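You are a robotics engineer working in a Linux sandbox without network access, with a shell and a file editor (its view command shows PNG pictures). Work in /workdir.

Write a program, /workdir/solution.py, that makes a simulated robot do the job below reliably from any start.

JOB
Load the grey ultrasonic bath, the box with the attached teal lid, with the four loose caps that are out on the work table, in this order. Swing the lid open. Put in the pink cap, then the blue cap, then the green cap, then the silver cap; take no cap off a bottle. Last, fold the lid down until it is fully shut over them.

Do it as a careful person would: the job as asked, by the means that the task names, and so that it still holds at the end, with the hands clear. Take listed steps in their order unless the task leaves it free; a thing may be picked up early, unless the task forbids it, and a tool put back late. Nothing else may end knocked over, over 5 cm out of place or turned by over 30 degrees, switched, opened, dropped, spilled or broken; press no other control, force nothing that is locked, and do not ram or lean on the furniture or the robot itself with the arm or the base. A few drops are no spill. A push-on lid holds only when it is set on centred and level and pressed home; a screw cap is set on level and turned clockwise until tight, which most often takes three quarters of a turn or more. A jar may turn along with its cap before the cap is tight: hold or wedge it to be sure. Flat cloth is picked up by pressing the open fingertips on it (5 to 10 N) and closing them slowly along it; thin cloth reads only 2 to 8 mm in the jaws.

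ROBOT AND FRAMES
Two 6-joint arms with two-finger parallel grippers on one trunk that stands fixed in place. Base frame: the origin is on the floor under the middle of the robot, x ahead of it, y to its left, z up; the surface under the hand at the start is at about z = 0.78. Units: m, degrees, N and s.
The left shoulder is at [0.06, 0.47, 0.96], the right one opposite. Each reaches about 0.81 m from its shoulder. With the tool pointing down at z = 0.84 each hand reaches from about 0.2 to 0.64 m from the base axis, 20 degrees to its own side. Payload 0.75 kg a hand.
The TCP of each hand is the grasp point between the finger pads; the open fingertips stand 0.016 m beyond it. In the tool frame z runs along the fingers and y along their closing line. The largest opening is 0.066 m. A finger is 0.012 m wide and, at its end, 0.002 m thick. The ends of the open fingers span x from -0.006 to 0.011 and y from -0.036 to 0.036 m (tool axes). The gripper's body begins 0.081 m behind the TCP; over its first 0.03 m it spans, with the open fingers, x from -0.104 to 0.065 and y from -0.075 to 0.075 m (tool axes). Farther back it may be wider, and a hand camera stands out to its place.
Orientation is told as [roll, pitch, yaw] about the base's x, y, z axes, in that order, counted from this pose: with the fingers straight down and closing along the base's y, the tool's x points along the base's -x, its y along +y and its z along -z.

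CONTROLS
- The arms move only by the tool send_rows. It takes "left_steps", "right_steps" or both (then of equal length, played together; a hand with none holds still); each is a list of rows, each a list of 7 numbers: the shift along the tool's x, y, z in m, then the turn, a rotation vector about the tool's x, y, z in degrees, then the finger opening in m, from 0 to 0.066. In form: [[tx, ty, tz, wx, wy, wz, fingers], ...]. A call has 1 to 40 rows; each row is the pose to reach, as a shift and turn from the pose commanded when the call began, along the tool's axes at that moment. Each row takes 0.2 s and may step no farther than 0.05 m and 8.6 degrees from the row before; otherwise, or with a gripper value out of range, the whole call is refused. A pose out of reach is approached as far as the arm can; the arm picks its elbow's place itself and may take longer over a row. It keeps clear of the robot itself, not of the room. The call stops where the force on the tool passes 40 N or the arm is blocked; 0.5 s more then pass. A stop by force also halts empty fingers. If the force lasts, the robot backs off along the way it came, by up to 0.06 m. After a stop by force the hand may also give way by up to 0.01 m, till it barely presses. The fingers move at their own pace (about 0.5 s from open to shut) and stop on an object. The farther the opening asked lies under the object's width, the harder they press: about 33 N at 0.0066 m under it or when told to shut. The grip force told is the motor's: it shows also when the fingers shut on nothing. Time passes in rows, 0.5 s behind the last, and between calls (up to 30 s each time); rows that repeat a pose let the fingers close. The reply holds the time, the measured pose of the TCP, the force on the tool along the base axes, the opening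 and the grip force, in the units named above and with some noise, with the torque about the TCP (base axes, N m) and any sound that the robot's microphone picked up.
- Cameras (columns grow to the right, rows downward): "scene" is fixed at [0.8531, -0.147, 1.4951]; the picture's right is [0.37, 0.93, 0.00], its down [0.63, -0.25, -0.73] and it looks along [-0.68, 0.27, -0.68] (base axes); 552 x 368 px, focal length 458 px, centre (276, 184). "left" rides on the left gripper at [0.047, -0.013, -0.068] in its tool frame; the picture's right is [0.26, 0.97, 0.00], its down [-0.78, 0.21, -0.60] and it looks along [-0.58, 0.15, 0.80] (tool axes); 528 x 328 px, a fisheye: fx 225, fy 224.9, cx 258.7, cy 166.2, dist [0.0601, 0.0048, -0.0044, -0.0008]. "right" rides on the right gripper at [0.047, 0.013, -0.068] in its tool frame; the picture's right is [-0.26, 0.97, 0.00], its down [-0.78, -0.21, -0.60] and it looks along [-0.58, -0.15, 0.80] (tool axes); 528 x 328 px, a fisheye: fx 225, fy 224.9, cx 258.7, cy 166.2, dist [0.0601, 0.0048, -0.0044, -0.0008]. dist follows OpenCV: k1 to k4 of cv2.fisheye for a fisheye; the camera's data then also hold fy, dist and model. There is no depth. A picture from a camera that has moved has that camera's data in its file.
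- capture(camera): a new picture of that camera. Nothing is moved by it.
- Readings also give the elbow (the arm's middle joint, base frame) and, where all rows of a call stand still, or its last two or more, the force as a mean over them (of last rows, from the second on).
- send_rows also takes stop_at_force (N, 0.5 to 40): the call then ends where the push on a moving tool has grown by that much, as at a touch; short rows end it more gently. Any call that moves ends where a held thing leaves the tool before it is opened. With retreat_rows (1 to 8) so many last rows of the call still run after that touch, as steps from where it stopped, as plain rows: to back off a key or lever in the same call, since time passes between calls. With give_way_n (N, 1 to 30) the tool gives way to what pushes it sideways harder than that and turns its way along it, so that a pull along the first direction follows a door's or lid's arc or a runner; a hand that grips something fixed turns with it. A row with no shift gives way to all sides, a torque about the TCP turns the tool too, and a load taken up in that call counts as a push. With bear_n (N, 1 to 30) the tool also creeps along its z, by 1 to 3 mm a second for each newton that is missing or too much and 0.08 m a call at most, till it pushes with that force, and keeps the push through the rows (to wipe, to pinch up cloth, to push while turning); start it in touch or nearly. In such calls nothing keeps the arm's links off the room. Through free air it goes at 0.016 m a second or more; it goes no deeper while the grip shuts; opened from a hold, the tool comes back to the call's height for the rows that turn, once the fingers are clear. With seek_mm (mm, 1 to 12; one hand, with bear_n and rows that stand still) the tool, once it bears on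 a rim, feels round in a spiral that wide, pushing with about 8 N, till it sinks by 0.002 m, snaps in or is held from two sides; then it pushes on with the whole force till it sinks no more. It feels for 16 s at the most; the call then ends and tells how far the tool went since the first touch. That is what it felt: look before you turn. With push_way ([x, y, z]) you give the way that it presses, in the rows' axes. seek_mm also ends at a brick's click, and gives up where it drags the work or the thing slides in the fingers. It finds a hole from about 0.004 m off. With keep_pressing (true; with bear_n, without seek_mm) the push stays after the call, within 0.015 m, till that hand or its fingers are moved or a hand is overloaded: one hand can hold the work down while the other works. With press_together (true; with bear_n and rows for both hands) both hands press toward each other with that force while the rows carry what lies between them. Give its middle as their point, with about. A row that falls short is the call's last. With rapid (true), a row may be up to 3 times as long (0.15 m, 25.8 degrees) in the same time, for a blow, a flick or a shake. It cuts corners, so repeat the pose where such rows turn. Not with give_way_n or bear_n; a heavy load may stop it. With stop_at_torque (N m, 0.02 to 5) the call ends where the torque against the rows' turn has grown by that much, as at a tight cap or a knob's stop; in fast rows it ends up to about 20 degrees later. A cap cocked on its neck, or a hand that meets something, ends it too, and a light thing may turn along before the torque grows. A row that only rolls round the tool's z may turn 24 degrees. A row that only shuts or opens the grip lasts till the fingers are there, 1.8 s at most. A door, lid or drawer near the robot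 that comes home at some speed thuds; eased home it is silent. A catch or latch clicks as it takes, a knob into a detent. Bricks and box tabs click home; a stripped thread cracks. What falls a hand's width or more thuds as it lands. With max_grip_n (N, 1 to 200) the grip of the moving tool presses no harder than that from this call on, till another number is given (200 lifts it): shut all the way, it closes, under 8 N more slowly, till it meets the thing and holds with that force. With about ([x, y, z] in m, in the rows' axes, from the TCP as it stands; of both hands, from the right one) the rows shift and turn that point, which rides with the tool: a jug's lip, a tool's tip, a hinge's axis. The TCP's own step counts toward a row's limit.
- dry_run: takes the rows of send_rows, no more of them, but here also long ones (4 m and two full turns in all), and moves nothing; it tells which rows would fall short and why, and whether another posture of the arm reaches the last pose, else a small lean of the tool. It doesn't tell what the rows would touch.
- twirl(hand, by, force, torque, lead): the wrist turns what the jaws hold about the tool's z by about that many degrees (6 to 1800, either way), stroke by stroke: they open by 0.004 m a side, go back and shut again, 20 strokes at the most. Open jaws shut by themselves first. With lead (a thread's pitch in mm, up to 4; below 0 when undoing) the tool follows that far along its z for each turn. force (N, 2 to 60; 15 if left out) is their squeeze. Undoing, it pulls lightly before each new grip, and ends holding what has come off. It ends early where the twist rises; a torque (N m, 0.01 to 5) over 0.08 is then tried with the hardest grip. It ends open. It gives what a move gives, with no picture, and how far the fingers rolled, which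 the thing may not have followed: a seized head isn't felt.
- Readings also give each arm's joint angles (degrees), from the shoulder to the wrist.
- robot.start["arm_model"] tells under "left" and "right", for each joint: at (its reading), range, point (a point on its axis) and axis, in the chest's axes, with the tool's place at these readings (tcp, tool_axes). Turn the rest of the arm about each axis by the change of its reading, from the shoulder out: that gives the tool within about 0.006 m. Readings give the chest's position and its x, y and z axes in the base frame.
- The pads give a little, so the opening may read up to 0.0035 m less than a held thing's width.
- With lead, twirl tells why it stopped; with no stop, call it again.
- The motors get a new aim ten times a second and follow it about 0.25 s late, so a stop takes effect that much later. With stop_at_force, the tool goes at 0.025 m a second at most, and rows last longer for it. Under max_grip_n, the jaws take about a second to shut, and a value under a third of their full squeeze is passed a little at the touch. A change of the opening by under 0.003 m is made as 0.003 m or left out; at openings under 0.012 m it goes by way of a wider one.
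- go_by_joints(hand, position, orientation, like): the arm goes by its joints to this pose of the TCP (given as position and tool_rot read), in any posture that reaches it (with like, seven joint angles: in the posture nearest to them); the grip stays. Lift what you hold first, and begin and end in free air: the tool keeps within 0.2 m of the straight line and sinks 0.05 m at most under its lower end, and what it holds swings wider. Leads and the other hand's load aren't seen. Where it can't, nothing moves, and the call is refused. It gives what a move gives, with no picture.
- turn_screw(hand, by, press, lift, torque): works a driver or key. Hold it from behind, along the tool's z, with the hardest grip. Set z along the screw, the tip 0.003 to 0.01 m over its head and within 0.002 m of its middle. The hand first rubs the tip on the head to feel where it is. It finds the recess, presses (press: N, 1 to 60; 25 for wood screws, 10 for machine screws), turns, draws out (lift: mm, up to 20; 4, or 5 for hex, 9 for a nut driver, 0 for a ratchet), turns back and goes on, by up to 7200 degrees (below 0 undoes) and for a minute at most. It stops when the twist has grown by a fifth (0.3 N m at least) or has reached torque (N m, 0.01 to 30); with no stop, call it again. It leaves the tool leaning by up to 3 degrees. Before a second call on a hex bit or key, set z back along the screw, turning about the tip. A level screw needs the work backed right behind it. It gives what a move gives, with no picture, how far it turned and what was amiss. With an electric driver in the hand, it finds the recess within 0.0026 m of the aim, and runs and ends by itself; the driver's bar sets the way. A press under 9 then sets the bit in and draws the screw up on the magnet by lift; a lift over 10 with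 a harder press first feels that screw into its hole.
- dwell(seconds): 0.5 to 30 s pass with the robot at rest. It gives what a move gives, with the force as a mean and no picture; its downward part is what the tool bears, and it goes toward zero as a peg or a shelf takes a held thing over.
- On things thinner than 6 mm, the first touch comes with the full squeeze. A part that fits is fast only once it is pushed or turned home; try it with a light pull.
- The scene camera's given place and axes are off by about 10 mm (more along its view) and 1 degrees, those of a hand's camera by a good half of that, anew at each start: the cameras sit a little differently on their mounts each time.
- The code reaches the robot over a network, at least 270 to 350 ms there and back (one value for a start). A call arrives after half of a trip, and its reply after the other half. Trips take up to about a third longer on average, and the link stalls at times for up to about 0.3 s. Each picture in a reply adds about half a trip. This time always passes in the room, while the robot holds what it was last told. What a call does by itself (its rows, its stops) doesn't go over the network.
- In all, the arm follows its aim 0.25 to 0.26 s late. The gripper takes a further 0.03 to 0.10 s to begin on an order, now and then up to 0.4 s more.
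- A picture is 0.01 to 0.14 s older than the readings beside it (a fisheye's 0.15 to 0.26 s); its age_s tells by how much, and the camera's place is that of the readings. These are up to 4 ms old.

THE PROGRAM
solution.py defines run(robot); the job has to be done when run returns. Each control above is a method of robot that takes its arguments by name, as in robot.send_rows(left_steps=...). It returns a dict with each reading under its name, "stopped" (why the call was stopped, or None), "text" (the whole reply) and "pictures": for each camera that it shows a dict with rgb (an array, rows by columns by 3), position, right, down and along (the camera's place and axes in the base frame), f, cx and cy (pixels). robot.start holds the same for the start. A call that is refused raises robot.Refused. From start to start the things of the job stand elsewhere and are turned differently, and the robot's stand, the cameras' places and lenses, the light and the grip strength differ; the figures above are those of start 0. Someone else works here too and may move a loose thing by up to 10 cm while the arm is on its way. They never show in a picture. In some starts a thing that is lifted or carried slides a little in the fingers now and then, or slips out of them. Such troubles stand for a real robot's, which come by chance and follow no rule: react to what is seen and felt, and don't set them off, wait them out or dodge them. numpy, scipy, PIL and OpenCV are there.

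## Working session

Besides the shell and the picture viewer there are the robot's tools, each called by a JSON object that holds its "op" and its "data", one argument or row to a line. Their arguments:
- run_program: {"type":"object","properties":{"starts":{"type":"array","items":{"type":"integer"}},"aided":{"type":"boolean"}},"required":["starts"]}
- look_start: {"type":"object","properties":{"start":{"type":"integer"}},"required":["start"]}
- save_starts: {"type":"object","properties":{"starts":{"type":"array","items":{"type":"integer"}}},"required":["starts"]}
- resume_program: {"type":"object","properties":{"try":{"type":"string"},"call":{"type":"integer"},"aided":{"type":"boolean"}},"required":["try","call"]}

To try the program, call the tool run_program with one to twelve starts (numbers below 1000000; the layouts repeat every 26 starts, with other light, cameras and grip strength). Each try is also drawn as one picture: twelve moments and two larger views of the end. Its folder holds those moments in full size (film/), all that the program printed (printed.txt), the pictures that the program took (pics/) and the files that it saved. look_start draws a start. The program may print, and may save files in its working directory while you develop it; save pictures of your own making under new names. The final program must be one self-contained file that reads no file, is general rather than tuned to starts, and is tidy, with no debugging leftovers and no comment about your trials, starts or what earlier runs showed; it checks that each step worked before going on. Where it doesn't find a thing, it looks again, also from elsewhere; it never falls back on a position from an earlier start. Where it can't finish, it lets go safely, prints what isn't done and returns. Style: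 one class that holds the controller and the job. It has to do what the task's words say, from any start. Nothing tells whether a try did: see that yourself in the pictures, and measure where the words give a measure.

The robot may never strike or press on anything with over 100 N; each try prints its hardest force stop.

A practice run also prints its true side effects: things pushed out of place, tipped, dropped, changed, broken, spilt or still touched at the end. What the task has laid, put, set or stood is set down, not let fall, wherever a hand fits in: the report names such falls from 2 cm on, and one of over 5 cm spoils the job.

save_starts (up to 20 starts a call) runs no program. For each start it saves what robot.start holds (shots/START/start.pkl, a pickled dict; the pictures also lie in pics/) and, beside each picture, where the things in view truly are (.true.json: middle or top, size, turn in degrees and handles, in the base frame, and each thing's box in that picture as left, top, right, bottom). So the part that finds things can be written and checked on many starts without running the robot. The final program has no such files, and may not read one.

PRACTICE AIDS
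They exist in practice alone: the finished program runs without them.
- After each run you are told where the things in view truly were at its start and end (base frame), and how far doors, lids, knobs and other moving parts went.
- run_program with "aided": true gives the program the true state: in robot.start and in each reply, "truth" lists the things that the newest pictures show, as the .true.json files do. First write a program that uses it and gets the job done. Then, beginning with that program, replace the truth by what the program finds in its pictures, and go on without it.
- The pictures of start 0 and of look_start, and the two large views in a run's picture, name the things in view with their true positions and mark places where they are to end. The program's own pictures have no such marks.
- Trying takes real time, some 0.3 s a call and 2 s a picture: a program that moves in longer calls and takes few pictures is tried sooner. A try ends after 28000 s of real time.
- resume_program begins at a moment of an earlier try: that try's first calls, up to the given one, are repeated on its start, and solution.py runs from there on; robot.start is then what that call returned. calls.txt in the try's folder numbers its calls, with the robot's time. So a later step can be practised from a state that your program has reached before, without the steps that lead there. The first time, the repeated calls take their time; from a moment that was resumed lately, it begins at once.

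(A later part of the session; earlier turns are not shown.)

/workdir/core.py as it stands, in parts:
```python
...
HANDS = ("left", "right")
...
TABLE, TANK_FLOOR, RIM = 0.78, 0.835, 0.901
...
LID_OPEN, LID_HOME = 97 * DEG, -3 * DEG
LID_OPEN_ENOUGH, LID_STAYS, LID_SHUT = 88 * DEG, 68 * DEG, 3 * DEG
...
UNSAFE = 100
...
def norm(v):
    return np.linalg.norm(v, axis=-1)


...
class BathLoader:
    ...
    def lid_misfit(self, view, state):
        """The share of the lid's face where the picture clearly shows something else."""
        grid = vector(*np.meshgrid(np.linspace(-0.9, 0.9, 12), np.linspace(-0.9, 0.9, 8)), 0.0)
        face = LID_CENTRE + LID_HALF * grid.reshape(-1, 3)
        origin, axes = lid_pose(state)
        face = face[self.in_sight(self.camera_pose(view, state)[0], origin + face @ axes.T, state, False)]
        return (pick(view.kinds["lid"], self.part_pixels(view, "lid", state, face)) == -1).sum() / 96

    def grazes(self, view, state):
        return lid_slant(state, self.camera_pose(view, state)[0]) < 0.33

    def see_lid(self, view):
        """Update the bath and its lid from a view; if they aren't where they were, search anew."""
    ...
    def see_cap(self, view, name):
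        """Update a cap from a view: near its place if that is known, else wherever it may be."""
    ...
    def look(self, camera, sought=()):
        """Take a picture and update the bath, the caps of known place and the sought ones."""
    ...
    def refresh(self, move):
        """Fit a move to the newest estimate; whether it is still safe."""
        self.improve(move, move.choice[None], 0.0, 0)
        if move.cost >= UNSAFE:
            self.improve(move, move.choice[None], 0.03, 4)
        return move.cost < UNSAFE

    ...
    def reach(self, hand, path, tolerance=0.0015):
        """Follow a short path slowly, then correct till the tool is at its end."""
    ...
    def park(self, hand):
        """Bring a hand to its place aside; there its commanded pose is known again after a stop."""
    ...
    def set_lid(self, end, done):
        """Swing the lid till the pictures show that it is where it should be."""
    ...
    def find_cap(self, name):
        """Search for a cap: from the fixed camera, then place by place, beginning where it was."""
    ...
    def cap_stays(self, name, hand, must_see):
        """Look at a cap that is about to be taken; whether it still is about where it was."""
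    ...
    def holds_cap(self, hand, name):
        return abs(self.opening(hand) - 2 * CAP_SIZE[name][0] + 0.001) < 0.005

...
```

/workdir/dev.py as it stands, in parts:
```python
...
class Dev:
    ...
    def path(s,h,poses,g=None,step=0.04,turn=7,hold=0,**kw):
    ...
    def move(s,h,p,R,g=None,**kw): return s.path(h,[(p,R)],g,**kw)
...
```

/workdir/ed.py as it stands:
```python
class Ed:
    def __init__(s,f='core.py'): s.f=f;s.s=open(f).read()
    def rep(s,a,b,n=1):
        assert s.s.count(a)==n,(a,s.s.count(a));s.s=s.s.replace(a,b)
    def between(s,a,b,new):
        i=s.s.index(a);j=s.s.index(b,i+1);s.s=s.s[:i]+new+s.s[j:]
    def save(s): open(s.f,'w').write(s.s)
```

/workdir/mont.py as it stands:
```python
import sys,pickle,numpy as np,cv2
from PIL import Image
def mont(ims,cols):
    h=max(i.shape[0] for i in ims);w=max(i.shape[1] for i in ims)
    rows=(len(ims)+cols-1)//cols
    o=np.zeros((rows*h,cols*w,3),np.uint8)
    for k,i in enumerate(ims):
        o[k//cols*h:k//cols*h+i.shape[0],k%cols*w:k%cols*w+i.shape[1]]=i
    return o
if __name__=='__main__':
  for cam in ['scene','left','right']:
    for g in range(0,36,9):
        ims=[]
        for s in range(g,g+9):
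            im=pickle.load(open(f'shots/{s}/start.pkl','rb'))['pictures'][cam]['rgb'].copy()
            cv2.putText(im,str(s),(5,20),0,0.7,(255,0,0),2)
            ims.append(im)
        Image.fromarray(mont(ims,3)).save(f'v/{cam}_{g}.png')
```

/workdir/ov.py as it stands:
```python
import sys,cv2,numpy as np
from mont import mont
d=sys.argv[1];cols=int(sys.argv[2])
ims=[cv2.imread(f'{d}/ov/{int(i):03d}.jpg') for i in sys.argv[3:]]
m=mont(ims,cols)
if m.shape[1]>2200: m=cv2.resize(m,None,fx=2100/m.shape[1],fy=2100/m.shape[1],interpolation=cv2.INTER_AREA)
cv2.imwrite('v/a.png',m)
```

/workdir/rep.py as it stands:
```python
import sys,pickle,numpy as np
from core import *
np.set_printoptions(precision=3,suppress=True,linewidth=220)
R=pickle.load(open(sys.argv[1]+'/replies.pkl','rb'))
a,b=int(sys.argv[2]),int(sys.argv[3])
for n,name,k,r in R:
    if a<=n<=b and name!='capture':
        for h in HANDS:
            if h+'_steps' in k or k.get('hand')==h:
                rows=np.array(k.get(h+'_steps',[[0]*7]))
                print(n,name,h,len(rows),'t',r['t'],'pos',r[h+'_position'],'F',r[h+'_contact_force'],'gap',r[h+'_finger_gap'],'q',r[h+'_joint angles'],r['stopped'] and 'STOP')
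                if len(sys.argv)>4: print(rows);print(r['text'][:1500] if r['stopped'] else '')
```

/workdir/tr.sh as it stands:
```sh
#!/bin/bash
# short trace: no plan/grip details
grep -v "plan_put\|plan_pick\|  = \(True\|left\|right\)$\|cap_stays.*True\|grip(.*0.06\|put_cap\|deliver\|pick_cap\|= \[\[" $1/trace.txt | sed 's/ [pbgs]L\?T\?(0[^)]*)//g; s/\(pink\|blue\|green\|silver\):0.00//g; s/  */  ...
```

View /workdir/v/a.png

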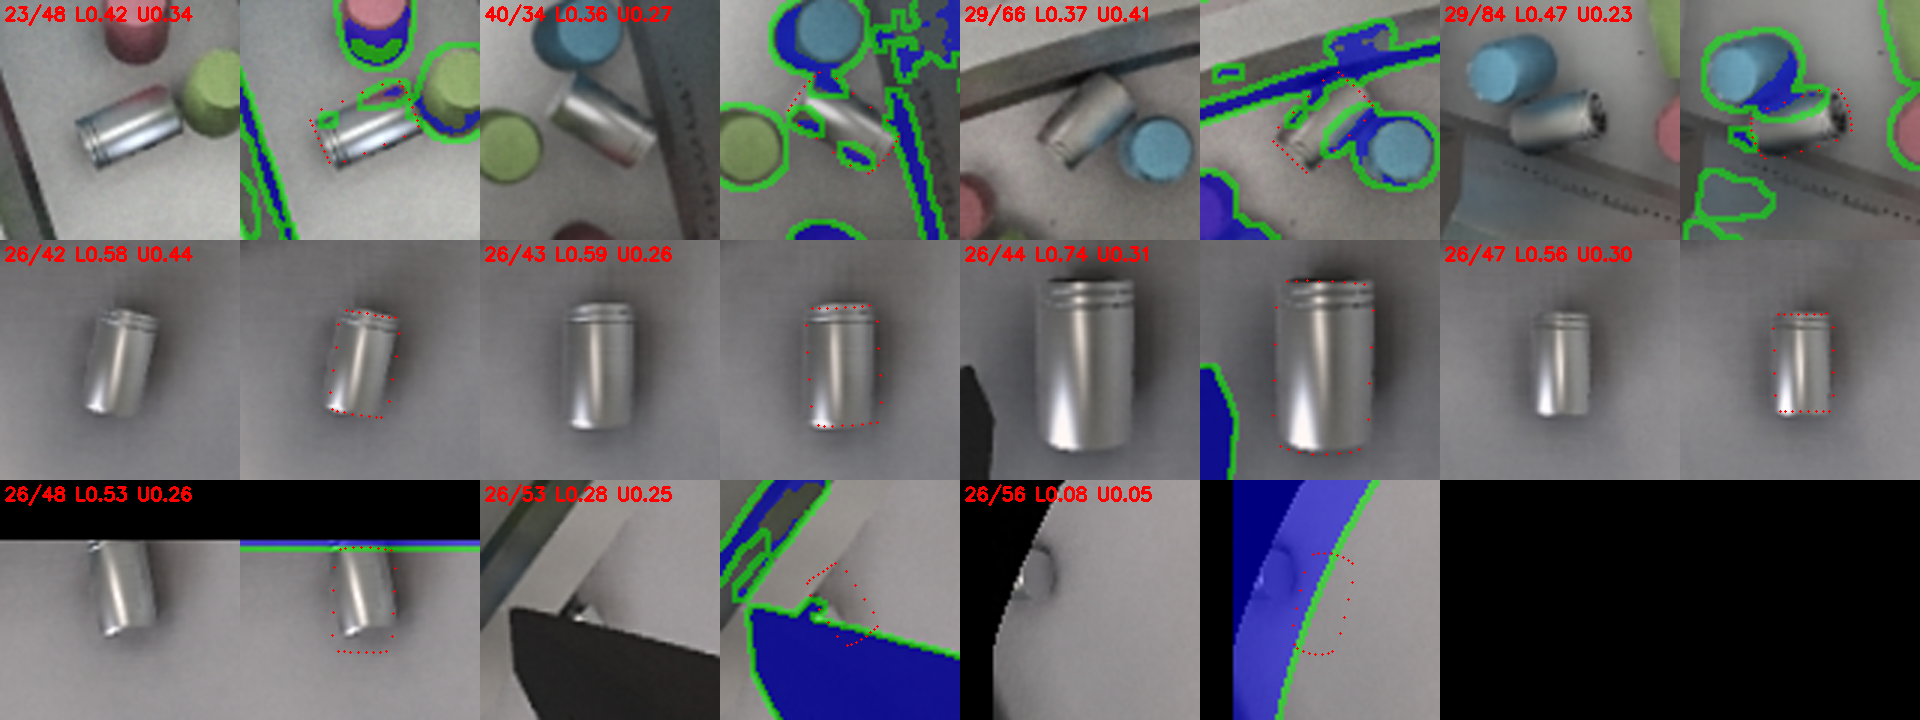

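```bash
cd /workdir && cat wide.py; ./tr.sh runs/017_start34 190 | sed -n 14,75p
```

```text
from replay import *
items=pickle.load(open('silverset.pkl','rb'));k=int(sys.argv[1]);runs=sorted({it['run'] for it in items})[k::2]
for it in items:
    if it['run'] not in runs: continue
    L,v=restore(it['run'],it['i'],True);L.caps['silver'].known=False;L.score=0
    if not it['pre']: L.touched.add('silver');L.over_tank.add('silver')
    eye=L.camera_pose(v,L.state)[0]
    r=L.see_cap(v,'silver')
    if r:
        c=L.caps['silver'];p=L.state[CAP['silver']][:2]
        hit=it['place'] is not None and c.floor==it['floor'] and norm(p-it['place'])<(0.03 if it['i']<16 else 0.016)
        print('HIT' if hit else 'FALSE',it['run'],it['i'],'pre' if it['pre'] else 'held' if it['place'] is None else 'post','L' if c.lying else 'U','T' if c.floor>TABLE else '-',round(L.score,2),p,round(norm(eye-L.cap_centre('silver')),2),flush=True)
 34 101.1 look[14] right ['green', 'lid', 'pink'] bath(0.3537,-0.0033,-161.8) lid -0.3 | +(lid,0.93,1.9) +(pink,0.96,1.1) pink:0.76 blue:0.27 +(green,0.71,0.0) green:0.79 
 34 101.1 set_lid(1.6930, fn)
 34 101.1 swing_lid(1.6930)
 35 109.3 plan_leg(left, bar, 1.6930) = <left bar c=1251.2 [0.102, -0.012, -0.797, -0.839, 1.045, 1.571]> [0.1s]
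 35 109.3 plan_leg(right, bar, 1.6930) = <right bar c=0.2 [0.611, -0.0, 0.041, 0.052, 0.149, 0.103]> [0.6s]
 35 109.3 take_lid(<right bar c=0.2 [0.611, -0.0, 0.041, 0.052, 0.149, 0.103]>)
 37 114.1 look[15] scene ['blue', 'green', 'lid', 'pink'] bath(0.3537,-0.0033,-161.8) lid -0.2 | +(lid,0.76,0.0) +(pink,0.83,0.1) pink:0.78 +(blue,0.96,0.3) blue:0.83 +(green,0.88,0.1) green
 38 114.1 look[16] right ['blue', 'green', 'lid', 'pink'] bath(0.3531,-0.0039,-161.9) lid -0.2 | +(lid,0.72,5.1) +(pink,0.62,1.5) pink:0.67 +(blue,1.0,0.2) blue:0.80 +(green,1.0,0.3) green:0
 38 114.1 bath_stays(right) = True [0.8s]
 39 119.6 grip(right, 0.0240) = 0.0231 [0.0s]
 40 121.7 reach right -> True calls 1 miss [-1.1 0. -2.2]
 43 126.8 reach right -> True calls 3 miss [-1.4 0.7 0.5]
 44 128.9 grip(right, 0.0000, 8) = 0.0079 [0.0s]
 44 128.9 carry_lid(right, arr(9, 6), 1.6930)
 46 139.9 leave_lid(right)
 47 141.8 grip(right, 0.0200) = 0.0198 [0.0s]
 48 143.7 measure_lid()
 49 143.7 look[17] scene ['blue', 'green', 'lid', 'pink'] bath(0.3508,-0.0033,-161.7) lid 97.4 | +(lid,0.71,1.6) +(pink,0.79,0.1) pink:0.78 +(blue,0.88,0.2) blue:0.84 +(green,0.88,0.1) green
 51 147.2 look[18] right ['blue', 'lid', 'silver'] bath(0.3521,-0.0015,-161.6) lid 97.7 | +(lid,0.72,6.7) +(blue,1.0,2.5) blue:0.78 +(silver,0.83,0.7) silver:0.57
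 51 147.2 load_cap(pink)
 51 147.2 set_lid(1.6930, fn)
 52 151.9 plan_transfer(pink, True) = [<left c=0.1 [1.577, 0.263, -0.0, 0.0]>, <left c=3.2 [-0.017, 0.018, 0.005, 1.819, 0.301, 0.051, 0.476]>] [2.4s]
 54 157.9 look[19] left ['green', 'pink'] bath(0.3517,-0.0014,-161.5) lid 97.7 | -None +(pink,0.46,5.0) pink:0.80 +(green,0.67,6.2) green:0.69 
 56 162.9 reach left -> True calls 2 miss [-1.3 -1.3 -1. ]
 57 162.9 look[20] left ['green', 'pink'] bath(0.3520,-0.0015,-161.6) lid 97.7 | -None +(pink,0.83,3.1) pink:0.74 +(green,0.46,4.7) green:0.67 
 58 165.7 reach left -> True calls 1 miss [-0.2 0.9 -0. ]
 59 168.1 grip(left, 0.0000) = 0.0195 [0.0s]
 62 173.4 look[21] scene ['blue', 'green', 'lid'] bath(0.3518,-0.0018,-161.6) lid 97.6 | +(lid,0.71,0.4) +(blue,0.92,0.1) blue:0.82 +(green,0.92,0.1) green:0.75
 63 173.4 look[22] left ['lid'] bath(0.3520,-0.0017,-161.6) lid 97.5 | +(lid,0.36,1.5) 
 63 173.4 bath_stays(left) = True [0.4s]
 64 177.2 reach left -> True calls 1 miss [ 1.4 0.3 -0.7]
 65 179.3 reach left -> True calls 1 miss [ 0.6 -1.2 -0.7]
 66 181.1 reach left -> True calls 1 miss [-1.2 -0.4 1.5]
 67 182.6 grip(left, 0.0280) = 0.0274 [0.0s]
 70 186.5 look[23] left ['green', 'lid', 'pink'] bath(0.3521,-0.0015,-161.7) lid 97.5 | +(lid,0.39,0.9) +(pink,1.0,0.3) pink:0.96 +(green,0.79,0.3) green:0.80 
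 70 186.5 confirm_cap(pink)
 70 186.5 load_cap(blue)
 70 186.5 set_lid(1.6930, fn)
 71 192.2 ?? FAULT ['bath', 'blue', 0.02, -0.06, 0.1]
 71 192.2 plan_transfer(blue, True) = [<right c=0.3 [-1.54, 0.28, -0.017, 0.007]>, <right c=6.0 [0.026, -0.003, 0.007, 1.998, 0.089, 0.012, 0.0]>] [2.4s]
 73 200.1 look[24] right ['blue', 'silver'] bath(0.3723,-0.0615,-155.9) lid 97.5 | -None +(blue,0.58,1.2) blue:0.92 +(silver,0.62,0.0) silver:0.55
 74 203.3 reach right -> True calls 1 miss [ 1. -1.5 1.8]
 75 203.3 look[25] right ['blue', 'silver'] bath(0.3724,-0.0615,-155.9) lid 97.5 | -None +(blue,0.5,0.7) blue:0.80 +(silver,0.62,0.3) silver:0.57
 76 206.2 reach right -> True calls 1 miss [-0.1 -0.4 0.7]
 77 208.5 grip(right, 0.0000) = 0.0195 [0.0s]
 81 222.4 look[26] scene ['green'] bath(0.3723,-0.0615,-155.9) lid 97.5 | -None -(lid,0.26,6.3) -(lid,0.43,2.5) +(green,0.92,0.0) green:0.79
 82 222.4 look[27] right [] bath(0.3723,-0.0615,-155.9) lid 97.5 | -None 
 82 222.4 bath_stays(right) = True [0.5s]
 87 232.9 reach right -> True calls 5 miss [-1.2 0.4 1.6]
 88 234.5 !! STOPPED send_rows: stopped in row 4 (right hand): the force on the tool passed its limit at 48 N (the readings are from after the stop); the commanded pose is now the measured o
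 89 236.6 !! STOPPED send_rows: stopped in row 7 (right hand): the force on the tool passed its limit at 47 N (the readings are from after the stop); the commanded pose is now the measured o
 90 239.3 !! STOPPED send_rows: stopped in row 10 (right hand): the force on the tool passed its limit at 46 N (the readings are from after the stop); the commanded pose is now the measured 
 90 239.3 reach right -> False calls 3 miss [ 2.5 3.2 42.3]
 91 241.2 = False
 94 255.7 !! STOPPED send_rows: stopped in row 25 (right hand): the force on the tool passed its limit at 40 N (the readings are from after the stop); the commanded pose is now the measured 
 95 257.7 !! STOPPED send_rows: stopped in row 5 (right hand): the force on the tool passed its limit at 40 N (the readings are from after the stop); the commanded pose is now the measured o
 97 260.0 look[28] scene ['green'] bath(0.3723,-0.0615,-155.9) lid 97.5 | -None -(lid,0.21,3.6) -(lid,0.26,4.4) +(green,0.88,0.0) green:0.80
 98 260.0 look[29] right [] bath(0.3723,-0.0615,-155.9) lid 97.5 | -None 
 98 260.0 bath_stays(right) = True [0.6s]
 104 272.4 reach right -> False calls 6 miss [ 8. -5.6 -7.8]
 105 274.5 = False
 109 289.8 look[30] scene ['green'] bath(0.3723,-0.0615,-155.9) lid 97.5 | -None -(lid,0.21,19.3) -(lid,0.29,9.2) +(green,0.92,0.0) green:0.81
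```

```bash
cd /workdir && python3 - <<'E'
from ed import Ed
e=Ed()
e.rep('0.36 if cap.known else 0.52','0.32 if cap.known else 0.48')
e.rep('''        self.seen = {"lid"} if self.see_lid(view) else set()
        self.lid_gone = not (self.seen or self.grazes(view, self.state)
                             or self.lid_misfit(view, self.state) < 0.45)
''','''        self.seen = set()
        if self.see_lid(view):
            self.seen, self.lid_gone = {"lid"}, False
        elif not self.grazes(view, self.state) and self.lid_misfit(view, self.state) > 0.45:
            self.lid_gone = True
''')
e.rep('''        views = "lid" in self.look("scene")
        while views < 3''','''        views = "lid" in self.look("scene")
        if self.lid_gone:
            self.park_both()
            views = "lid" in self.look("scene")
        while views < 3''')
e.rep('''    def call_up(self, hand):''','''    def park_both(self):
        for hand in HANDS:
            self.park(hand)

    def call_up(self, hand):''')
e.rep('''        for hand in HANDS:
            self.park(hand)
        for hand in HANDS:
            for gap in''','''        self.park_both()
        for hand in HANDS:
            for gap in''')
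e.rep('''        for hand in HANDS:
            self.park(hand)
        start, holder''','''        self.park_both()
        start, holder''')
e.rep('''            for hand in HANDS:
                self.park(hand)
            plan =''','''            self.park_both()
            plan =''')
e.rep('lambda: [self.park(hand) for hand in HANDS])]','self.park_both)]')
e.rep('''        self.touched.add(name)
        there = (move.cost < UNSAFE and self.reach(hand, move.path[:-1], 0.003)
                 and self.cap_stays(name, hand, False) and self.refresh(move)
                 and self.reach(hand, move.path[-1:]))
        hold''','''        there = (move.cost < UNSAFE and self.reach(hand, move.path[:-1], 0.003)
                 and self.cap_stays(name, hand, False) and self.refresh(move))
        if there:
            self.touched.add(name)
            there = self.reach(hand, move.path[-1:])
        hold''')
e.between('''        """Go on till the cap is seen in the tank''','''            self.set_lid(LID_OPEN, lambda angle: angle > LID_STAYS)''','''        """Go on till the cap is seen in the tank, or went down into it and is seen nowhere else."""
        relays, self.failed_picks = 0, []
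        for attempts_left in range(12, -1, -1):
            if not (self.caps[name].known or self.find_cap(name)):
                if name not in self.over_tank:
                    raise RuntimeError(f"the {name} cap was not found")
                print(f"The {name} cap went down over the tank and is seen nowhere else.")
                return
            if self.caps[name].floor == TANK_FLOOR:
                return
            if not attempts_left:
                raise RuntimeError(f"the {name} cap could not be brought into the tank")
''')
e.rep('''            if self.holds_cap(hand, name):
                self.held = (hand, name)
''','''            if self.holds_cap(hand, name):
                self.held = (hand, name)
                self.over_tank.discard(name)
''')
e.save()
E
(python3 wide.py 0 > w0.txt & python3 wide.py 1 > w1.txt; wait) 2>&1 | tail; cat w0.txt w1.txt | awk '{print $1,$4,$5,$6}' | sort | uniq -c; grep -h FALSE w0.txt w1.txt | grep -v "start22 [5-9]" | head -50
```

```text
Still running in the background as job /tmp/bash_jobs.1000/1bffef4cbbf3 (pid 5740).
```

```bash
cat /tmp/bash_jobs.1000/1bffef4cbbf3/stdout
```

```text
      1 FALSE pre L -
      2 FALSE pre U -
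     14 HIT post U -
     28 HIT post U T
    253 HIT pre U -
FALSE runs/014_start12 14 pre L - 0.51 [ 0.676 -0.285] 0.5
FALSE runs/014_start24 9 pre U - 0.5 [ 0.375 -0.136] 0.34
FALSE runs/015_start4 5 pre U - 0.49 [ 0.654 -0.259] 0.6
```

```bash
cd /workdir && python3 - <<'E'
from ed import Ed
e=Ed()
e.rep('''        if name == "silver":
            for other in self.other_caps''','''        if name == "silver":
            keep &= norm(centres - eye) < 0.45
            for other in self.other_caps''')
e.rep('''            wanted = (cap.known or name in sought) and (name, camera) != ("silver", "scene")
            if self.bath_known and wanted and self.see_cap(view, name):''','''            if self.bath_known and (cap.known or name in sought) and self.see_cap(view, name):''')
e.save()
E
cat > faults.txt <<'E'
[['drop','silver',0,0.6]]
[['drop','silver',1,0.3]]
[['bath','blue',0.02,-0.06,0.1]]
[['cap','silver',0.05,-0.06],['drop','blue',0,0.9]]
[['drop','pink',1,0.9],['drop','silver',0,0.3]]
[['bath','open',-0.05,0.05,0.2],['drop','green',1,0.2]]
[['bath','shut',0.04,0.04,-0.1],['cap','pink',-0.06,0.07]]
[['drop','silver',0,1.0],['drop','lid',0,0.8]]
E
rm -rf faultlock; mkdir faultlock; chmod 777 faultlock; cat smoke.py | head -20; python3 -c "import core"
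```

```text
from replay import *
L,v=restore('runs/014_start24',19,True)
for h in HANDS: L.command[h]=L.read_joints(h)
o,A=lid_pose(L.state);c=o+(LID_CENTRE+LID_HALF*SQUARE)@A.T
for h in HANDS:
    tried=[]
    for k in range(5):
        m=L.plan_view(h,c,0.22,tried);tried.append(m.path[0]);p,R,_=forward(h,m.path[0]);print(h,round(m.cost,1),(m.path[0]/DEG).round(),lid_slant(L.state,p+R@L.mounts[h]).round(2))
```

{"op": "run_program", "data": {
  "starts": [36,37,38,39,40,41,42,43]
}}

```text
start 36: the program ran to its end; ended at 801 s after 322 calls; force stops 0; side effects: none; picture: runs/018_start36/film.png
truly, at the start (base frame, m): bath lid middle [0.509, 0.045, 0.903], turned to -0.0 degrees (shut 0.0, open 100.0); spray cap middle [0.54, 0.2, 0.794], turned -90.0 degrees; spray cap middle [0.5, -0.1, 0.794], turned -90.0 degrees; spray cap middle [0.46, 0.2, 0.794], turned -90.0 degrees; roll-on cap middle [0.43, -0.1, 0.794], turned -90.0 degrees; ultrasonic bath middle [0.514, 0.043, 0.842], turned -116.0 degrees; ultrasonic bath cord middle [0.55, -0.183, 0.795]
truly, at the end (base frame, m): bath lid middle [0.511, 0.043, 0.903], turned to -0.0 degrees (shut 0.0, open 100.0)
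truly, parts that move: bath lid turns from 0 (shut) to 100 (open) degrees: -0 at the start, -0 to 98.6 on the way, -0 at the end; bath start button slides from 0 (shut) to 3 (open) mm: -0 at the start, -0 to -0 on the way, -0 at the end
faults [['drop', 'silver', 1, 0.3]]
stopped 160 (practice) the load left the tool
The four caps are in the bath and its lid is shut.
calls 320 t 800.3 real 1286 cpu 93 {'go_by_joints': 5, 'send_rows': 1042, 'capture': 140, 'dwell': 3}

start 37: the program ran to its end; ended at 631 s after 242 calls; force stops 0; side effects: mist/cap was dropped, not set down; spray cap was let fall 10 cm into its place; picture: runs/018_start37/film.png
truly, at the start (base frame, m): bath lid middle [0.428, 0.048, 0.903], turned to -0.0 degrees (shut 0.0, open 100.0); spray cap middle [0.49, 0.15, 0.794], turned -90.0 degrees; spray cap middle [0.45, -0.15, 0.794], turned -90.0 degrees; spray cap middle [0.41, 0.15, 0.794], turned -90.0 degrees; roll-on cap middle [0.38, -0.15, 0.794], turned -90.0 degrees; bath start button middle [0.38, 0.101, 0.836], slid to -0.0 (shut 0.0, open 0.003); ultrasonic bath middle [0.428, 0.043, 0.842], turned -174.0 degrees; ultrasonic bath cord middle [0.457, -0.142, 0.791]
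truly, at the end (base frame, m): bath lid middle [0.428, 0.048, 0.903], turned to -0.0 degrees (shut 0.0, open 100.0); spray cap middle [0.405, 0.061, 0.849], turned -110.0 degrees; bath top [0.428, 0.046, 0.835], turned -174.0 degrees; spray cap middle [0.402, 0.018, 0.849], turned -89.0 degrees; spray cap middle [0.457, 0.033, 0.849], turned -106.0 degrees; roll-on cap middle [0.449, 0.063, 0.843], turned -170.0 degrees; ultrasonic bath cord middle [0.425, -0.169, 0.792]; ultrasonic bath plug middle [0.58, -0.326, 0.801], turned -105.0 degrees
truly, parts that move: bath lid turns from 0 (shut) to 100 (open) degrees: -0 at the start, -0 to 99.3 on the way, -0 at the end; bath start button slides from 0 (shut) to 3 (open) mm: -0 at the start, -0 to -0 on the way, -0 at the end
faults [['drop', 'pink', 1, 0.9], ['drop', 'silver', 0, 0.3]]
stopped 62 (practice) the load left the tool
stopped 140 (practice) the load left the tool
The four caps are in the bath and its lid is shut.
calls 238 t 631.3 real 1005 cpu 58 {'go_by_joints': 6, 'send_rows': 846, 'capture': 86, 'dwell': 8}

start 38: the program ran to its end; ended at 570 s after 220 calls; force stops 0; side effects: none; picture: runs/018_start38/film.png
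truly, at the start (base frame, m): bath lid middle [0.502, 0.025, 0.903], turned to -0.0 degrees (shut 0.0, open 100.0); spray cap middle [0.49, 0.15, 0.794], turned -90.0 degrees; spray cap middle [0.45, -0.15, 0.794], turned -90.0 degrees; spray cap middle [0.41, 0.15, 0.794], turned -90.0 degrees; roll-on cap middle [0.38, -0.15, 0.794], turned -90.0 degrees; ultrasonic bath middle [0.497, 0.023, 0.842], turned 110.0 degrees; ultrasonic bath cord middle [0.491, -0.094, 0.791]; bath start button middle [0.542, 0.084, 0.836], slid to -0.0 (shut 0.0, open 0.003)
truly, at the end (base frame, m): bath lid middle [0.502, 0.025, 0.903], turned to -0.0 degrees (shut 0.0, open 100.0)
truly, parts that move: bath lid turns from 0 (shut) to 100 (open) degrees: -0 at the start, -0 to 100 on the way, -0 at the end; bath start button slides from 0 (shut) to 3 (open) mm: -0 at the start, -0 to -0 on the way, -0 at the end
faults [['drop', 'silver', 0, 1.0], ['drop', 'lid', 0, 0.8]]
stopped 43 (practice) the load left the tool
stopped 171 (practice) the load left the tool
The four caps are in the bath and its lid is shut.
calls 216 t 569.9 real 907 cpu 46 {'go_by_joints': 7, 'send_rows': 762, 'capture': 86, 'dwell': 2}

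start 39: the program ran to its end; ended at 570 s after 210 calls; force stops 4, the hardest at 40 N; side effects: none; picture: runs/018_start39/film.png
truly, at the start (base frame, m): bath lid middle [0.455, 0.019, 0.903], turned to -0.0 degrees (shut 0.0, open 100.0); spray cap middle [0.49, 0.15, 0.794], turned -90.0 degrees; spray cap middle [0.45, -0.15, 0.794], turned -90.0 degrees; spray cap middle [0.41, 0.15, 0.794], turned -90.0 degrees; roll-on cap middle [0.38, -0.15, 0.794], turned -90.0 degrees; bath start button middle [0.467, 0.09, 0.836], slid to -0.0 (shut 0.0, open 0.003); ultrasonic bath middle [0.452, 0.016, 0.842], turned 135.0 degrees; ultrasonic bath cord middle [0.469, -0.116, 0.791]
truly, at the end (base frame, m): bath lid middle [0.439, 0.01, 0.903], turned to -0.0 degrees (shut 0.0, open 100.0); bath top [0.438, 0.009, 0.835], turned 150.0 degrees
truly, parts that move: bath lid turns from 0 (shut) to 100 (open) degrees: -0 at the start, -0 to 100 on the way, -0 at the end; bath start button slides from 0 (shut) to 3 (open) mm: -0 at the start, -0 to -0 on the way, -0 at the end
faults [['bath', 'shut', 0.04, 0.04, -0.1], ['cap', 'pink', -0.06, 0.07]]
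stopped 156 stopped in row 32 (left hand): the force on the tool passed its limit at 40 N (the reading
stopped 159 stopped in row 3 (left hand): the force on the tool passed its limit at 40 N (the readings
stopped 160 stopped in row 11 (left hand): the force on the tool passed its limit at 40 N (the reading
stopped 161 stopped in row 20 (left hand): the force on the tool passed its limit at 40 N (the reading
195 heard: thud
Stopped: the lid was not seen. Not done: shut the lid, clear the hands.
calls 210 t 569.9 real 933 cpu 49 {'go_by_joints': 6, 'send_rows': 786, 'capture': 89}

start 40: the program ran to its end; ended at 519 s after 209 calls; force stops 0; side effects: none; picture: runs/018_start40/film.png
truly, at the start (base frame, m): bath lid middle [0.37, -0.049, 0.903], turned to -0.0 degrees (shut 0.0, open 100.0); spray cap middle [0.49, 0.15, 0.794], turned -90.0 degrees; spray cap middle [0.45, -0.15, 0.794], turned -90.0 degrees; spray cap middle [0.41, 0.15, 0.794], turned -90.0 degrees; roll-on cap middle [0.38, -0.15, 0.794], turned -90.0 degrees; ultrasonic bath middle [0.37, -0.044, 0.842], turned -3.0 degrees; bath start button middle [0.408, -0.109, 0.836], slid to -0.0 (shut 0.0, open 0.003); ultrasonic bath cord middle [0.547, -0.092, 0.791]
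truly, at the end (base frame, m): bath lid middle [0.37, -0.049, 0.903], turned to -0.0 degrees (shut 0.0, open 100.0); bath top [0.37, -0.047, 0.835], turned -3.0 degrees; bath start button middle [0.408, -0.109, 0.836], slid to -0.0 (shut 0.0, open 0.003)
truly, parts that move: bath lid turns from 0 (shut) to 100 (open) degrees: -0 at the start, -0 to 99.7 on the way, -0 at the end; bath start button slides from 0 (shut) to 3 (open) mm: -0 at the start, -0 to -0 on the way, -0 at the end
faults [['bath', 'open', -0.05, 0.05, 0.2], ['drop', 'green', 1, 0.2]]
stopped 116 (practice) the load left the tool
The four caps are in the bath and its lid is shut.
calls 207 t 519.0 real 852 cpu 48 {'go_by_joints': 6, 'send_rows': 705, 'capture': 87, 'dwell': 5}

start 41: the program ran to its end; ended at 544 s after 214 calls; force stops 0; side effects: none; picture: runs/018_start41/film.png
truly, at the start (base frame, m): bath lid middle [0.506, 0.031, 0.903], turned to -0.0 degrees (shut 0.0, open 100.0); spray cap middle [0.54, 0.15, 0.794], turned -90.0 degrees; spray cap middle [0.5, -0.15, 0.794], turned -90.0 degrees; spray cap middle [0.46, 0.15, 0.794], turned -90.0 degrees; roll-on cap middle [0.43, -0.15, 0.794], turned -90.0 degrees; bath start button middle [0.458, 0.084, 0.836], slid to -0.0 (shut 0.0, open 0.003); ultrasonic bath middle [0.506, 0.026, 0.842], turned -174.0 degrees; ultrasonic bath cord middle [0.518, -0.158, 0.792]
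truly, at the end (base frame, m): bath lid middle [0.506, 0.03, 0.903], turned to -0.0 degrees (shut 0.0, open 100.0)
truly, parts that move: bath lid turns from 0 (shut) to 100 (open) degrees: -0 at the start, -0 to 99 on the way, -0 at the end; bath start button slides from 0 (shut) to 3 (open) mm: -0 at the start, -0 to -0 on the way, -0 at the end
faults [['cap', 'silver', 0.05, -0.06], ['drop', 'blue', 0, 0.9]]
stopped 77 (practice) the load left the tool
206 heard: thud
The four caps are in the bath and its lid is shut.
calls 212 t 543.6 real 896 cpu 47 {'go_by_joints': 6, 'send_rows': 744, 'capture': 92, 'dwell': 4}

start 42: the program ran to its end; ended at 384 s after 152 calls; force stops 0; side effects: none; picture: runs/018_start42/film.png
truly, at the start (base frame, m): bath lid middle [0.404, -0.028, 0.903], turned to -0.0 degrees (shut 0.0, open 100.0); spray cap middle [0.49, 0.1, 0.794], turned -90.0 degrees; spray cap middle [0.45, -0.2, 0.794], turned -90.0 degrees; spray cap middle [0.41, 0.1, 0.794], turned -90.0 degrees; roll-on cap middle [0.38, -0.2, 0.794], turned -90.0 degrees; bath start button middle [0.437, -0.091, 0.836], slid to -0.0 (shut 0.0, open 0.003); ultrasonic bath middle [0.404, -0.023, 0.842], turned -8.0 degrees; ultrasonic bath cord middle [0.554, -0.128, 0.791]
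truly, at the end (base frame, m): bath lid middle [0.404, -0.028, 0.903], turned to -0.0 degrees (shut 0.0, open 100.0); bath top [0.404, -0.026, 0.835], turned -8.0 degrees
truly, parts that move: bath lid turns from 0 (shut) to 100 (open) degrees: -0 at the start, -0 to 97.4 on the way, -0 at the end; bath start button slides from 0 (shut) to 3 (open) mm: -0 at the start, -0 to -0 on the way, -0 at the end
faults [['bath', 'blue', 0.02, -0.06, 0.1]]
The four caps are in the bath and its lid is shut.
calls 152 t 384.2 real 618 cpu 38 {'go_by_joints': 3, 'send_rows': 506, 'capture': 67}

start 43: the program ran to its end; ended at 486 s after 188 calls; force stops 0; side effects: none; picture: runs/018_start43/film.png
truly, at the start (base frame, m): bath lid middle [0.483, -0.04, 0.903], turned to -0.0 degrees (shut 0.0, open 100.0); spray cap middle [0.49, 0.1, 0.794], turned -90.0 degrees; spray cap middle [0.45, -0.2, 0.794], turned -90.0 degrees; spray cap middle [0.41, 0.1, 0.794], turned -90.0 degrees; roll-on cap middle [0.38, -0.2, 0.794], turned -90.0 degrees; bath start button middle [0.495, -0.11, 0.836], slid to -0.0 (shut 0.0, open 0.003); ultrasonic bath middle [0.485, -0.035, 0.842], turned -26.0 degrees
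truly, at the end (base frame, m): bath lid middle [0.483, -0.04, 0.903], turned to -0.0 degrees (shut 0.0, open 100.0)
truly, parts that move: bath lid turns from 0 (shut) to 100 (open) degrees: -0 at the start, -0 to 100 on the way, -0 at the end; bath start button slides from 0 (shut) to 3 (open) mm: -0 at the start, -0 to -0 on the way, -0 at the end
faults [['drop', 'silver', 0, 0.6]]
stopped 140 (practice) the load left the tool
The four caps are in the bath and its lid is shut.
calls 186 t 486.1 real 749 cpu 40 {'go_by_joints': 5, 'send_rows': 617, 'capture': 83, 'dwell': 3}
```

```bash
cd /workdir && ./tr.sh runs/018_start39 200 | tail -75
```

```text
 120 320.0 look[35] left ['lid', 'pink'] bath(0.4447,0.0208,135.1) lid 98.8 | +(lid,0.22,1.9) +(pink,0.83,1.1) pink:0.93 
 120 320.0 bath_stays(left) = True [0.4s]
 121 323.9 reach left -> True calls 1 miss [-0.7 1.3 0. ]
 125 331.4 reach left -> True calls 4 miss [-0.4 1. 1.5]
 128 336.7 reach left -> True calls 3 miss [-0.3 -1.9 1.2]
 129 338.1 grip(left, 0.0280) = 0.0284 [0.0s]
 132 342.5 look[36] left ['blue', 'lid', 'pink'] bath(0.4446,0.0208,135.1) lid 98.7 | +(lid,0.24,1.6) +(pink,0.79,0.6) pink:0.94 +(blue,1.0,0.4) blue:0.86 
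 132 342.5 confirm_cap(blue)
 132 342.5 load_cap(green)
 132 342.5 set_lid(1.6930, fn)
 133 347.4 plan_transfer(green, True) = [<left c=0.4 [-1.105, -0.218, -0.001, 0.053]>, <left c=7.5 [0.019, -0.011, 0.006, 0.871, -0.045, -0.146, 0.979]>] [1.4s]
 135 352.1 look[37] left ['green'] bath(0.4446,0.0208,135.1) lid 98.7 | -(lid,0.11,1.0) +(green,0.67,2.0) green:0.81 
 136 355.6 reach left -> True calls 1 miss [-1.7 1.5 1. ]
 137 355.6 look[38] left ['green'] bath(0.4446,0.0208,135.1) lid 98.7 | -None +(green,0.96,1.4) green:0.75 
 138 358.2 reach left -> True calls 1 miss [ 0.2 0.7 -0.6]
 139 360.7 grip(left, 0.0000) = 0.0188 [0.0s]
 142 370.6 look[39] scene ['blue', 'lid', 'pink'] bath(0.4446,0.0208,135.1) lid 98.7 | +(lid,0.47,0.1) +(pink,0.58,0.2) pink:0.75 +(blue,0.83,0.1) blue:0.76 
 143 370.6 look[40] left ['blue', 'pink'] bath(0.4445,0.0208,135.1) lid 98.7 | -(lid,0.17,0.6) +(pink,0.83,1.1) pink:0.92 +(blue,0.62,0.7) blue:0.85 
 143 370.6 bath_stays(left) = True [0.5s]
 146 378.0 reach left -> True calls 3 miss [-0.2 -1.7 0. ]
 148 381.9 reach left -> True calls 2 miss [-0.3 0.1 1.1]
 149 383.8 reach left -> True calls 1 miss [-0.1 -0.1 -1.5]
 150 385.7 grip(left, 0.0280) = 0.0277 [0.0s]
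 153 389.8 look[41] left ['blue', 'green', 'pink'] bath(0.4445,0.0208,135.1) lid 98.7 | -(lid,0.17,0.8) +(pink,0.67,0.5) pink:0.90 +(blue,0.75,0.7) blue:0.85 +(green,0.83,0.1) green:0.91 
 153 389.8 confirm_cap(green)
 153 389.8 load_cap(silver)
 153 389.8 set_lid(1.6930, fn)
 154 394.7 plan_transfer(silver, True) = [<left c=2.2 [2.344, 0.62, 0.013, 0.225]>, <left c=11.1 [0.032, 0.022, 0.003, 0.688, 0.341, -0.047, 0.997]>] [2.3s]
 156 411.8 !! STOPPED send_rows: stopped in row 32 (left hand): the force on the tool passed its limit at 40 N (the readings are from after the stop); the commanded pose is now the measured one
 158 414.4 look[42] left ['silver'] bath(0.4445,0.0208,135.1) lid 98.7 | -(lid,0.12,0.8) -(silver,0.75,14.6) +(silver,0.92,0.0) silver:0.44
 159 416.6 !! STOPPED send_rows: stopped in row 3 (left hand): the force on the tool passed its limit at 40 N (the readings are from after the stop); the commanded pose is now the measured one
 160 419.6 !! STOPPED send_rows: stopped in row 11 (left hand): the force on the tool passed its limit at 40 N (the readings are from after the stop); the commanded pose is now the measured one
 161 424.4 !! STOPPED send_rows: stopped in row 20 (left hand): the force on the tool passed its limit at 40 N (the readings are from after the stop); the commanded pose is now the measured one
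 161 424.4 reach left -> False calls 3 miss [-27.3 -10.4 103.5]
 162 426.3 set_lid(1.6930, fn)
 165 440.4 plan_transfer(silver, True) = [<left c=7.9 [2.319, 0.628, 0.011, 0.264]>, <left c=6.7 [-0.045, 0.02, 0.002, 0.991, 0.432, -0.231, 0.19]>] [1.9s]
 168 454.5 look[43] left ['silver'] bath(0.4447,0.0208,135.1) lid 98.7 | -None +(silver,0.62,12.3) silver:0.82
 169 457.9 reach left -> True calls 1 miss [-0.2 2.9 -0.1]
 170 457.9 look[44] left ['silver'] bath(0.4446,0.0208,135.1) lid 98.7 | -None +(silver,0.75,0.6) silver:0.91
 171 460.8 reach left -> True calls 1 miss [-0.9 0.5 -0.4]
 172 463.1 grip(left, 0.0000) = 0.0158 [0.0s]
 176 482.9 look[45] scene [] bath(0.4446,0.0208,135.1) lid 98.7 | -(lid,0.1,0.0) -(lid,0.32,36.0) -(lid,0.9,37.5) blue:0.43 
 177 482.9 look[46] left ['blue', 'green', 'pink'] bath(0.4446,0.0208,135.1) lid 98.7 | -None -(pink,0.58,64.2) +(pink,0.83,0.8) pink:0.83 -(blue,0.67,47.5) +(blue,0.88,0.5) blue:0.96 -(green,0.38,145
 177 482.9 bath_stays(left) = True [0.8s]
 181 492.5 reach left -> True calls 4 miss [0.6 0.9 1.8]
 184 498.4 reach left -> True calls 3 miss [ 0.7 -1. 2.1]
 185 500.5 reach left -> True calls 1 miss [-1.1 -1.5 0.3]
 186 501.9 grip(left, 0.0240) = 0.0238 [0.0s]
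 189 506.4 look[47] left ['blue', 'green', 'pink', 'silver'] bath(0.4446,0.0208,135.1) lid 98.7 | -None -(pink,0.38,0.2) +(pink,0.67,0.4) pink:0.83 +(blue,0.71,3.3) blue:0.95 +(green,0.58,2.5) green:0
 189 506.4 confirm_cap(silver)
 189 506.4 check_load()
 189 506.4 set_lid(-0.0524, fn)
 189 506.4 swing_lid(-0.0524)
 190 511.7 ?? FAULT ['bath', 'shut', 0.04, 0.04, -0.1]
 190 511.7 plan_leg(left, bar, -0.0524) = <left bar c=1.1 [0.688, 0.0, -0.094, 0.103, 0.381, 0.241]> [0.5s]
 190 511.7 plan_leg(right, bar, -0.0524) = <right bar c=3.0 [0.339, 0.0, -0.077, 0.798, 0.142, 0.006]> [0.4s]
 190 511.7 take_lid(<left bar c=1.1 [0.688, 0.0, -0.094, 0.103, 0.381, 0.241]>)
 192 518.5 look[48] scene [] bath(0.4846,0.0608,129.3) lid 98.7 | -(lid,0.06,0.0) -None -None 
 193 518.5 look[49] left [] bath(0.4846,0.0608,129.3) lid 98.7 | -None 
 193 518.5 bath_stays(left) = True [0.4s]
 194 523.2 grip(left, 0.0240) = 0.0257 [0.0s]
 195 525.2 ## heard: thud
 196 526.9 reach left -> True calls 2 miss [ 1.2 0.7 -0.5]
 197 528.8 reach left -> True calls 1 miss [0.8 0.9 0.2]
 198 531.2 grip(left, 0.0000, 8) = 0.0000 [0.0s]
 198 531.2 leave_lid(left)
 199 533.1 grip(left, 0.0200) = 0.0201 [0.0s]
 200 535.3 = False
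 200 535.3 measure_lid()
 201 535.3 look[50] scene [] bath(0.4846,0.0608,129.3) lid 98.7 | -(lid,0.08,0.0) 
 203 538.8 look[51] left [] bath(0.4846,0.0608,129.3) lid 98.7 | -None -(lid,0.07,15.0) -None 
 205 546.4 look[52] left [] bath(0.4846,0.0608,129.3) lid 98.7 | -None -(lid,0.14,13.7) -(lid,0.26,15.8) silver:0.20
 207 555.1 look[53] left [] bath(0.4846,0.0608,129.3) lid 98.7 | -(lid,0.1,0.4) -(lid,0.17,17.1) -(lid,0.24,1.7) silver:0.07
 209 563.2 look[54] left [] bath(0.4846,0.0608,129.3) lid 98.7 | -None -(lid,0.25,6.2) -None 
 209 563.2 give_up()
```

```bash
cd /workdir && python3 rep.py runs/018_start39 150 186; python3 ov.py runs/018_start39 3 39 42 43 44 45 46 47 48 50
```

```text
150 send_rows left 2 t 385.7 pos [0.4462, 0.043, 0.8667] F [-7.3, 7.6, -2.3] gap 0.0277 q [48.6, 44.3, 0.0, 59.1, -2.3, 67.4, 98.5] None
151 send_rows left 9 t 388.4 pos [0.4454, 0.0428, 0.9739] F [-17.5, 20.6, -7.4] gap 0.0277 q [48.6, 41.8, 0.0, 43.0, -2.0, 86.0, 97.5] None
152 send_rows left 2 t 389.8 pos [0.4453, 0.0423, 0.9741] F [-17.2, 20.0, -6.9] gap 0.0657 q [48.6, 41.9, 0.0, 42.8, -1.8, 86.1, 97.2] None
154 send_rows left 15 t 394.7 pos [0.2818, 0.4215, 1.1009] F [11.0, -4.4, 5.5] gap 0.0657 q [12.1, -24.5, 0.0, 106.2, 0.3, 98.2, 12.0] None
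155 send_rows left 32 t 404.4 pos [0.118, 0.2294, 1.6353] F [1.8, -0.5, -6.8] gap 0.0347 q [73.0, -20.6, 0.0, 45.2, 7.3, 35.2, -66.5] None
156 send_rows left 32 t 411.8 pos [0.3371, -0.135, 0.934] F [0.6, -2.9, 1.6] gap 0.0347 q [68.7, 41.0, 0.0, 61.7, -18.8, 37.3, -148.7] STOP
157 send_rows left 8 t 414.4 pos [0.3391, -0.1358, 0.9352] F [-18.6, 15.6, 27.0] gap 0.0347 q [68.5, 41.5, 0.0, 60.5, -17.5, 38.2, -148.6] None
159 send_rows left 12 t 416.6 pos [0.3368, -0.1364, 0.9344] F [-4.2, 9.0, -1.8] gap 0.0347 q [68.6, 41.5, 0.0, 60.4, -17.2, 38.4, -149.4] STOP
160 send_rows left 18 t 419.6 pos [0.3336, -0.1445, 0.9327] F [4.7, -14.5, 1.0] gap 0.0347 q [69.0, 42.4, 0.0, 59.7, -16.9, 36.8, -150.3] STOP
161 send_rows left 28 t 424.4 pos [0.335, -0.152, 0.9249] F [6.8, -21.3, 4.5] gap 0.0347 q [69.1, 44.7, 0.0, 57.1, -16.9, 37.2, -150.7] STOP
162 send_rows left 5 t 426.3 pos [0.3386, -0.1391, 0.9243] F [0.3, -14.6, 21.7] gap 0.0347 q [68.5, 42.6, 0.0, 60.7, -17.9, 36.7, -153.5] None
163 send_rows left 28 t 433.0 pos [0.3318, 0.1859, 1.2915] F [-0.6, -1.2, 4.1] gap 0.0347 q [60.3, -19.0, 0.0, 85.0, -33.3, 60.7, -64.9] None
164 send_rows left 27 t 439.2 pos [0.2575, 0.419, 1.0886] F [2.3, -1.6, -7.2] gap 0.0347 q [14.8, -26.3, 0.0, 110.1, -0.3, 100.5, 18.9] None
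165 go_by_joints left 1 t 440.4 pos [0.2766, 0.4206, 1.0966] F [-8.7, 0.8, -6.8] gap 0.0347 q [12.9, -24.8, 0.0, 107.3, 0.0, 98.5, 13.1] None
166 send_rows left 25 t 448.8 pos [0.1162, 0.1098, 1.38] F [1.5, 0.4, 6.4] gap 0.0347 q [59.2, -15.5, 0.0, 66.8, 45.0, 74.5, -99.4] None
167 send_rows left 24 t 454.5 pos [0.3474, -0.1252, 0.8689] F [-7.8, 20.0, 1.5] gap 0.0347 q [67.2, 47.0, 0.0, 61.0, -16.7, 37.5, -150.1] None
169 send_rows left 8 t 457.9 pos [0.3667, -0.1381, 0.8204] F [-7.4, 17.4, 3.8] gap 0.0347 q [66.0, 55.7, 0.0, 53.8, -16.6, 35.5, -150.7] None
171 send_rows left 6 t 460.8 pos [0.3729, -0.1475, 0.8023] F [-10.5, 23.7, 2.9] gap 0.0347 q [65.9, 60.5, 0.0, 48.0, -16.1, 36.4, -151.3] None
172 send_rows left 2 t 463.1 pos [0.3734, -0.1482, 0.8028] F [-8.6, 16.6, 3.0] gap 0.0158 q [65.8, 60.6, 0.0, 47.6, -15.9, 36.5, -151.5] None
173 send_rows left 6 t 465.2 pos [0.3528, -0.1214, 0.8648] F [11.3, -23.7, -3.7] gap 0.0158 q [66.7, 46.9, 0.0, 62.1, -17.2, 36.1, -149.3] None
174 send_rows left 38 t 474.4 pos [0.3895, -0.1101, 1.07] F [-11.3, 18.5, -5.3] gap 0.0158 q [59.8, 36.1, 0.0, 46.3, 2.5, 51.0, -0.1] None
175 send_rows left 38 t 482.9 pos [0.476, 0.0244, 0.9618] F [-7.5, 5.7, 0.2] gap 0.0158 q [39.2, 44.0, 0.0, 45.8, 25.2, 74.8, 89.3] None
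178 send_rows left 10 t 487.5 pos [0.4751, 0.0048, 0.9187] F [2.0, -0.9, 5.7] gap 0.0158 q [40.8, 47.7, 0.0, 47.2, 25.6, 68.9, 88.3] None
179 send_rows left 4 t 489.2 pos [0.4762, 0.0024, 0.9269] F [2.4, -1.6, -8.1] gap 0.0158 q [40.8, 47.5, 0.0, 46.3, 26.0, 69.1, 88.3] None
180 send_rows left 4 t 490.8 pos [0.4771, 0.0035, 0.9279] F [20.5, -16.5, -0.2] gap 0.0158 q [40.8, 47.3, 0.0, 46.4, 25.5, 69.1, 88.9] None
181 send_rows left 4 t 492.5 pos [0.4756, 0.0046, 0.9267] F [8.1, -6.7, -4.2] gap 0.0158 q [40.8, 47.2, 0.0, 46.6, 25.5, 69.4, 88.9] None
182 send_rows left 8 t 495.0 pos [0.4749, -0.0134, 0.8876] F [-17.4, 15.8, 1.3] gap 0.0158 q [42.1, 52.3, 0.0, 44.6, 26.1, 66.1, 88.1] None
183 send_rows left 4 t 496.7 pos [0.4743, -0.014, 0.8875] F [21.8, -19.9, -1.4] gap 0.0158 q [42.3, 51.8, 0.0, 45.6, 25.7, 65.2, 88.5] None
184 send_rows left 4 t 498.4 pos [0.4739, -0.0137, 0.8868] F [22.5, -19.2, -1.4] gap 0.0158 q [42.3, 51.6, 0.0, 46.1, 25.9, 64.8, 88.5] None
185 send_rows left 6 t 500.5 pos [0.4713, -0.0224, 0.8649] F [-14.2, 13.0, 2.9] gap 0.0158 q [43.0, 54.1, 0.0, 45.6, 26.6, 62.9, 87.7] None
186 send_rows left 2 t 501.9 pos [0.4717, -0.0226, 0.8621] F [-19.8, 17.1, 0.4] gap 0.0238 q [43.0, 54.7, 0.0, 45.0, 26.6, 63.1, 87.7] None
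```

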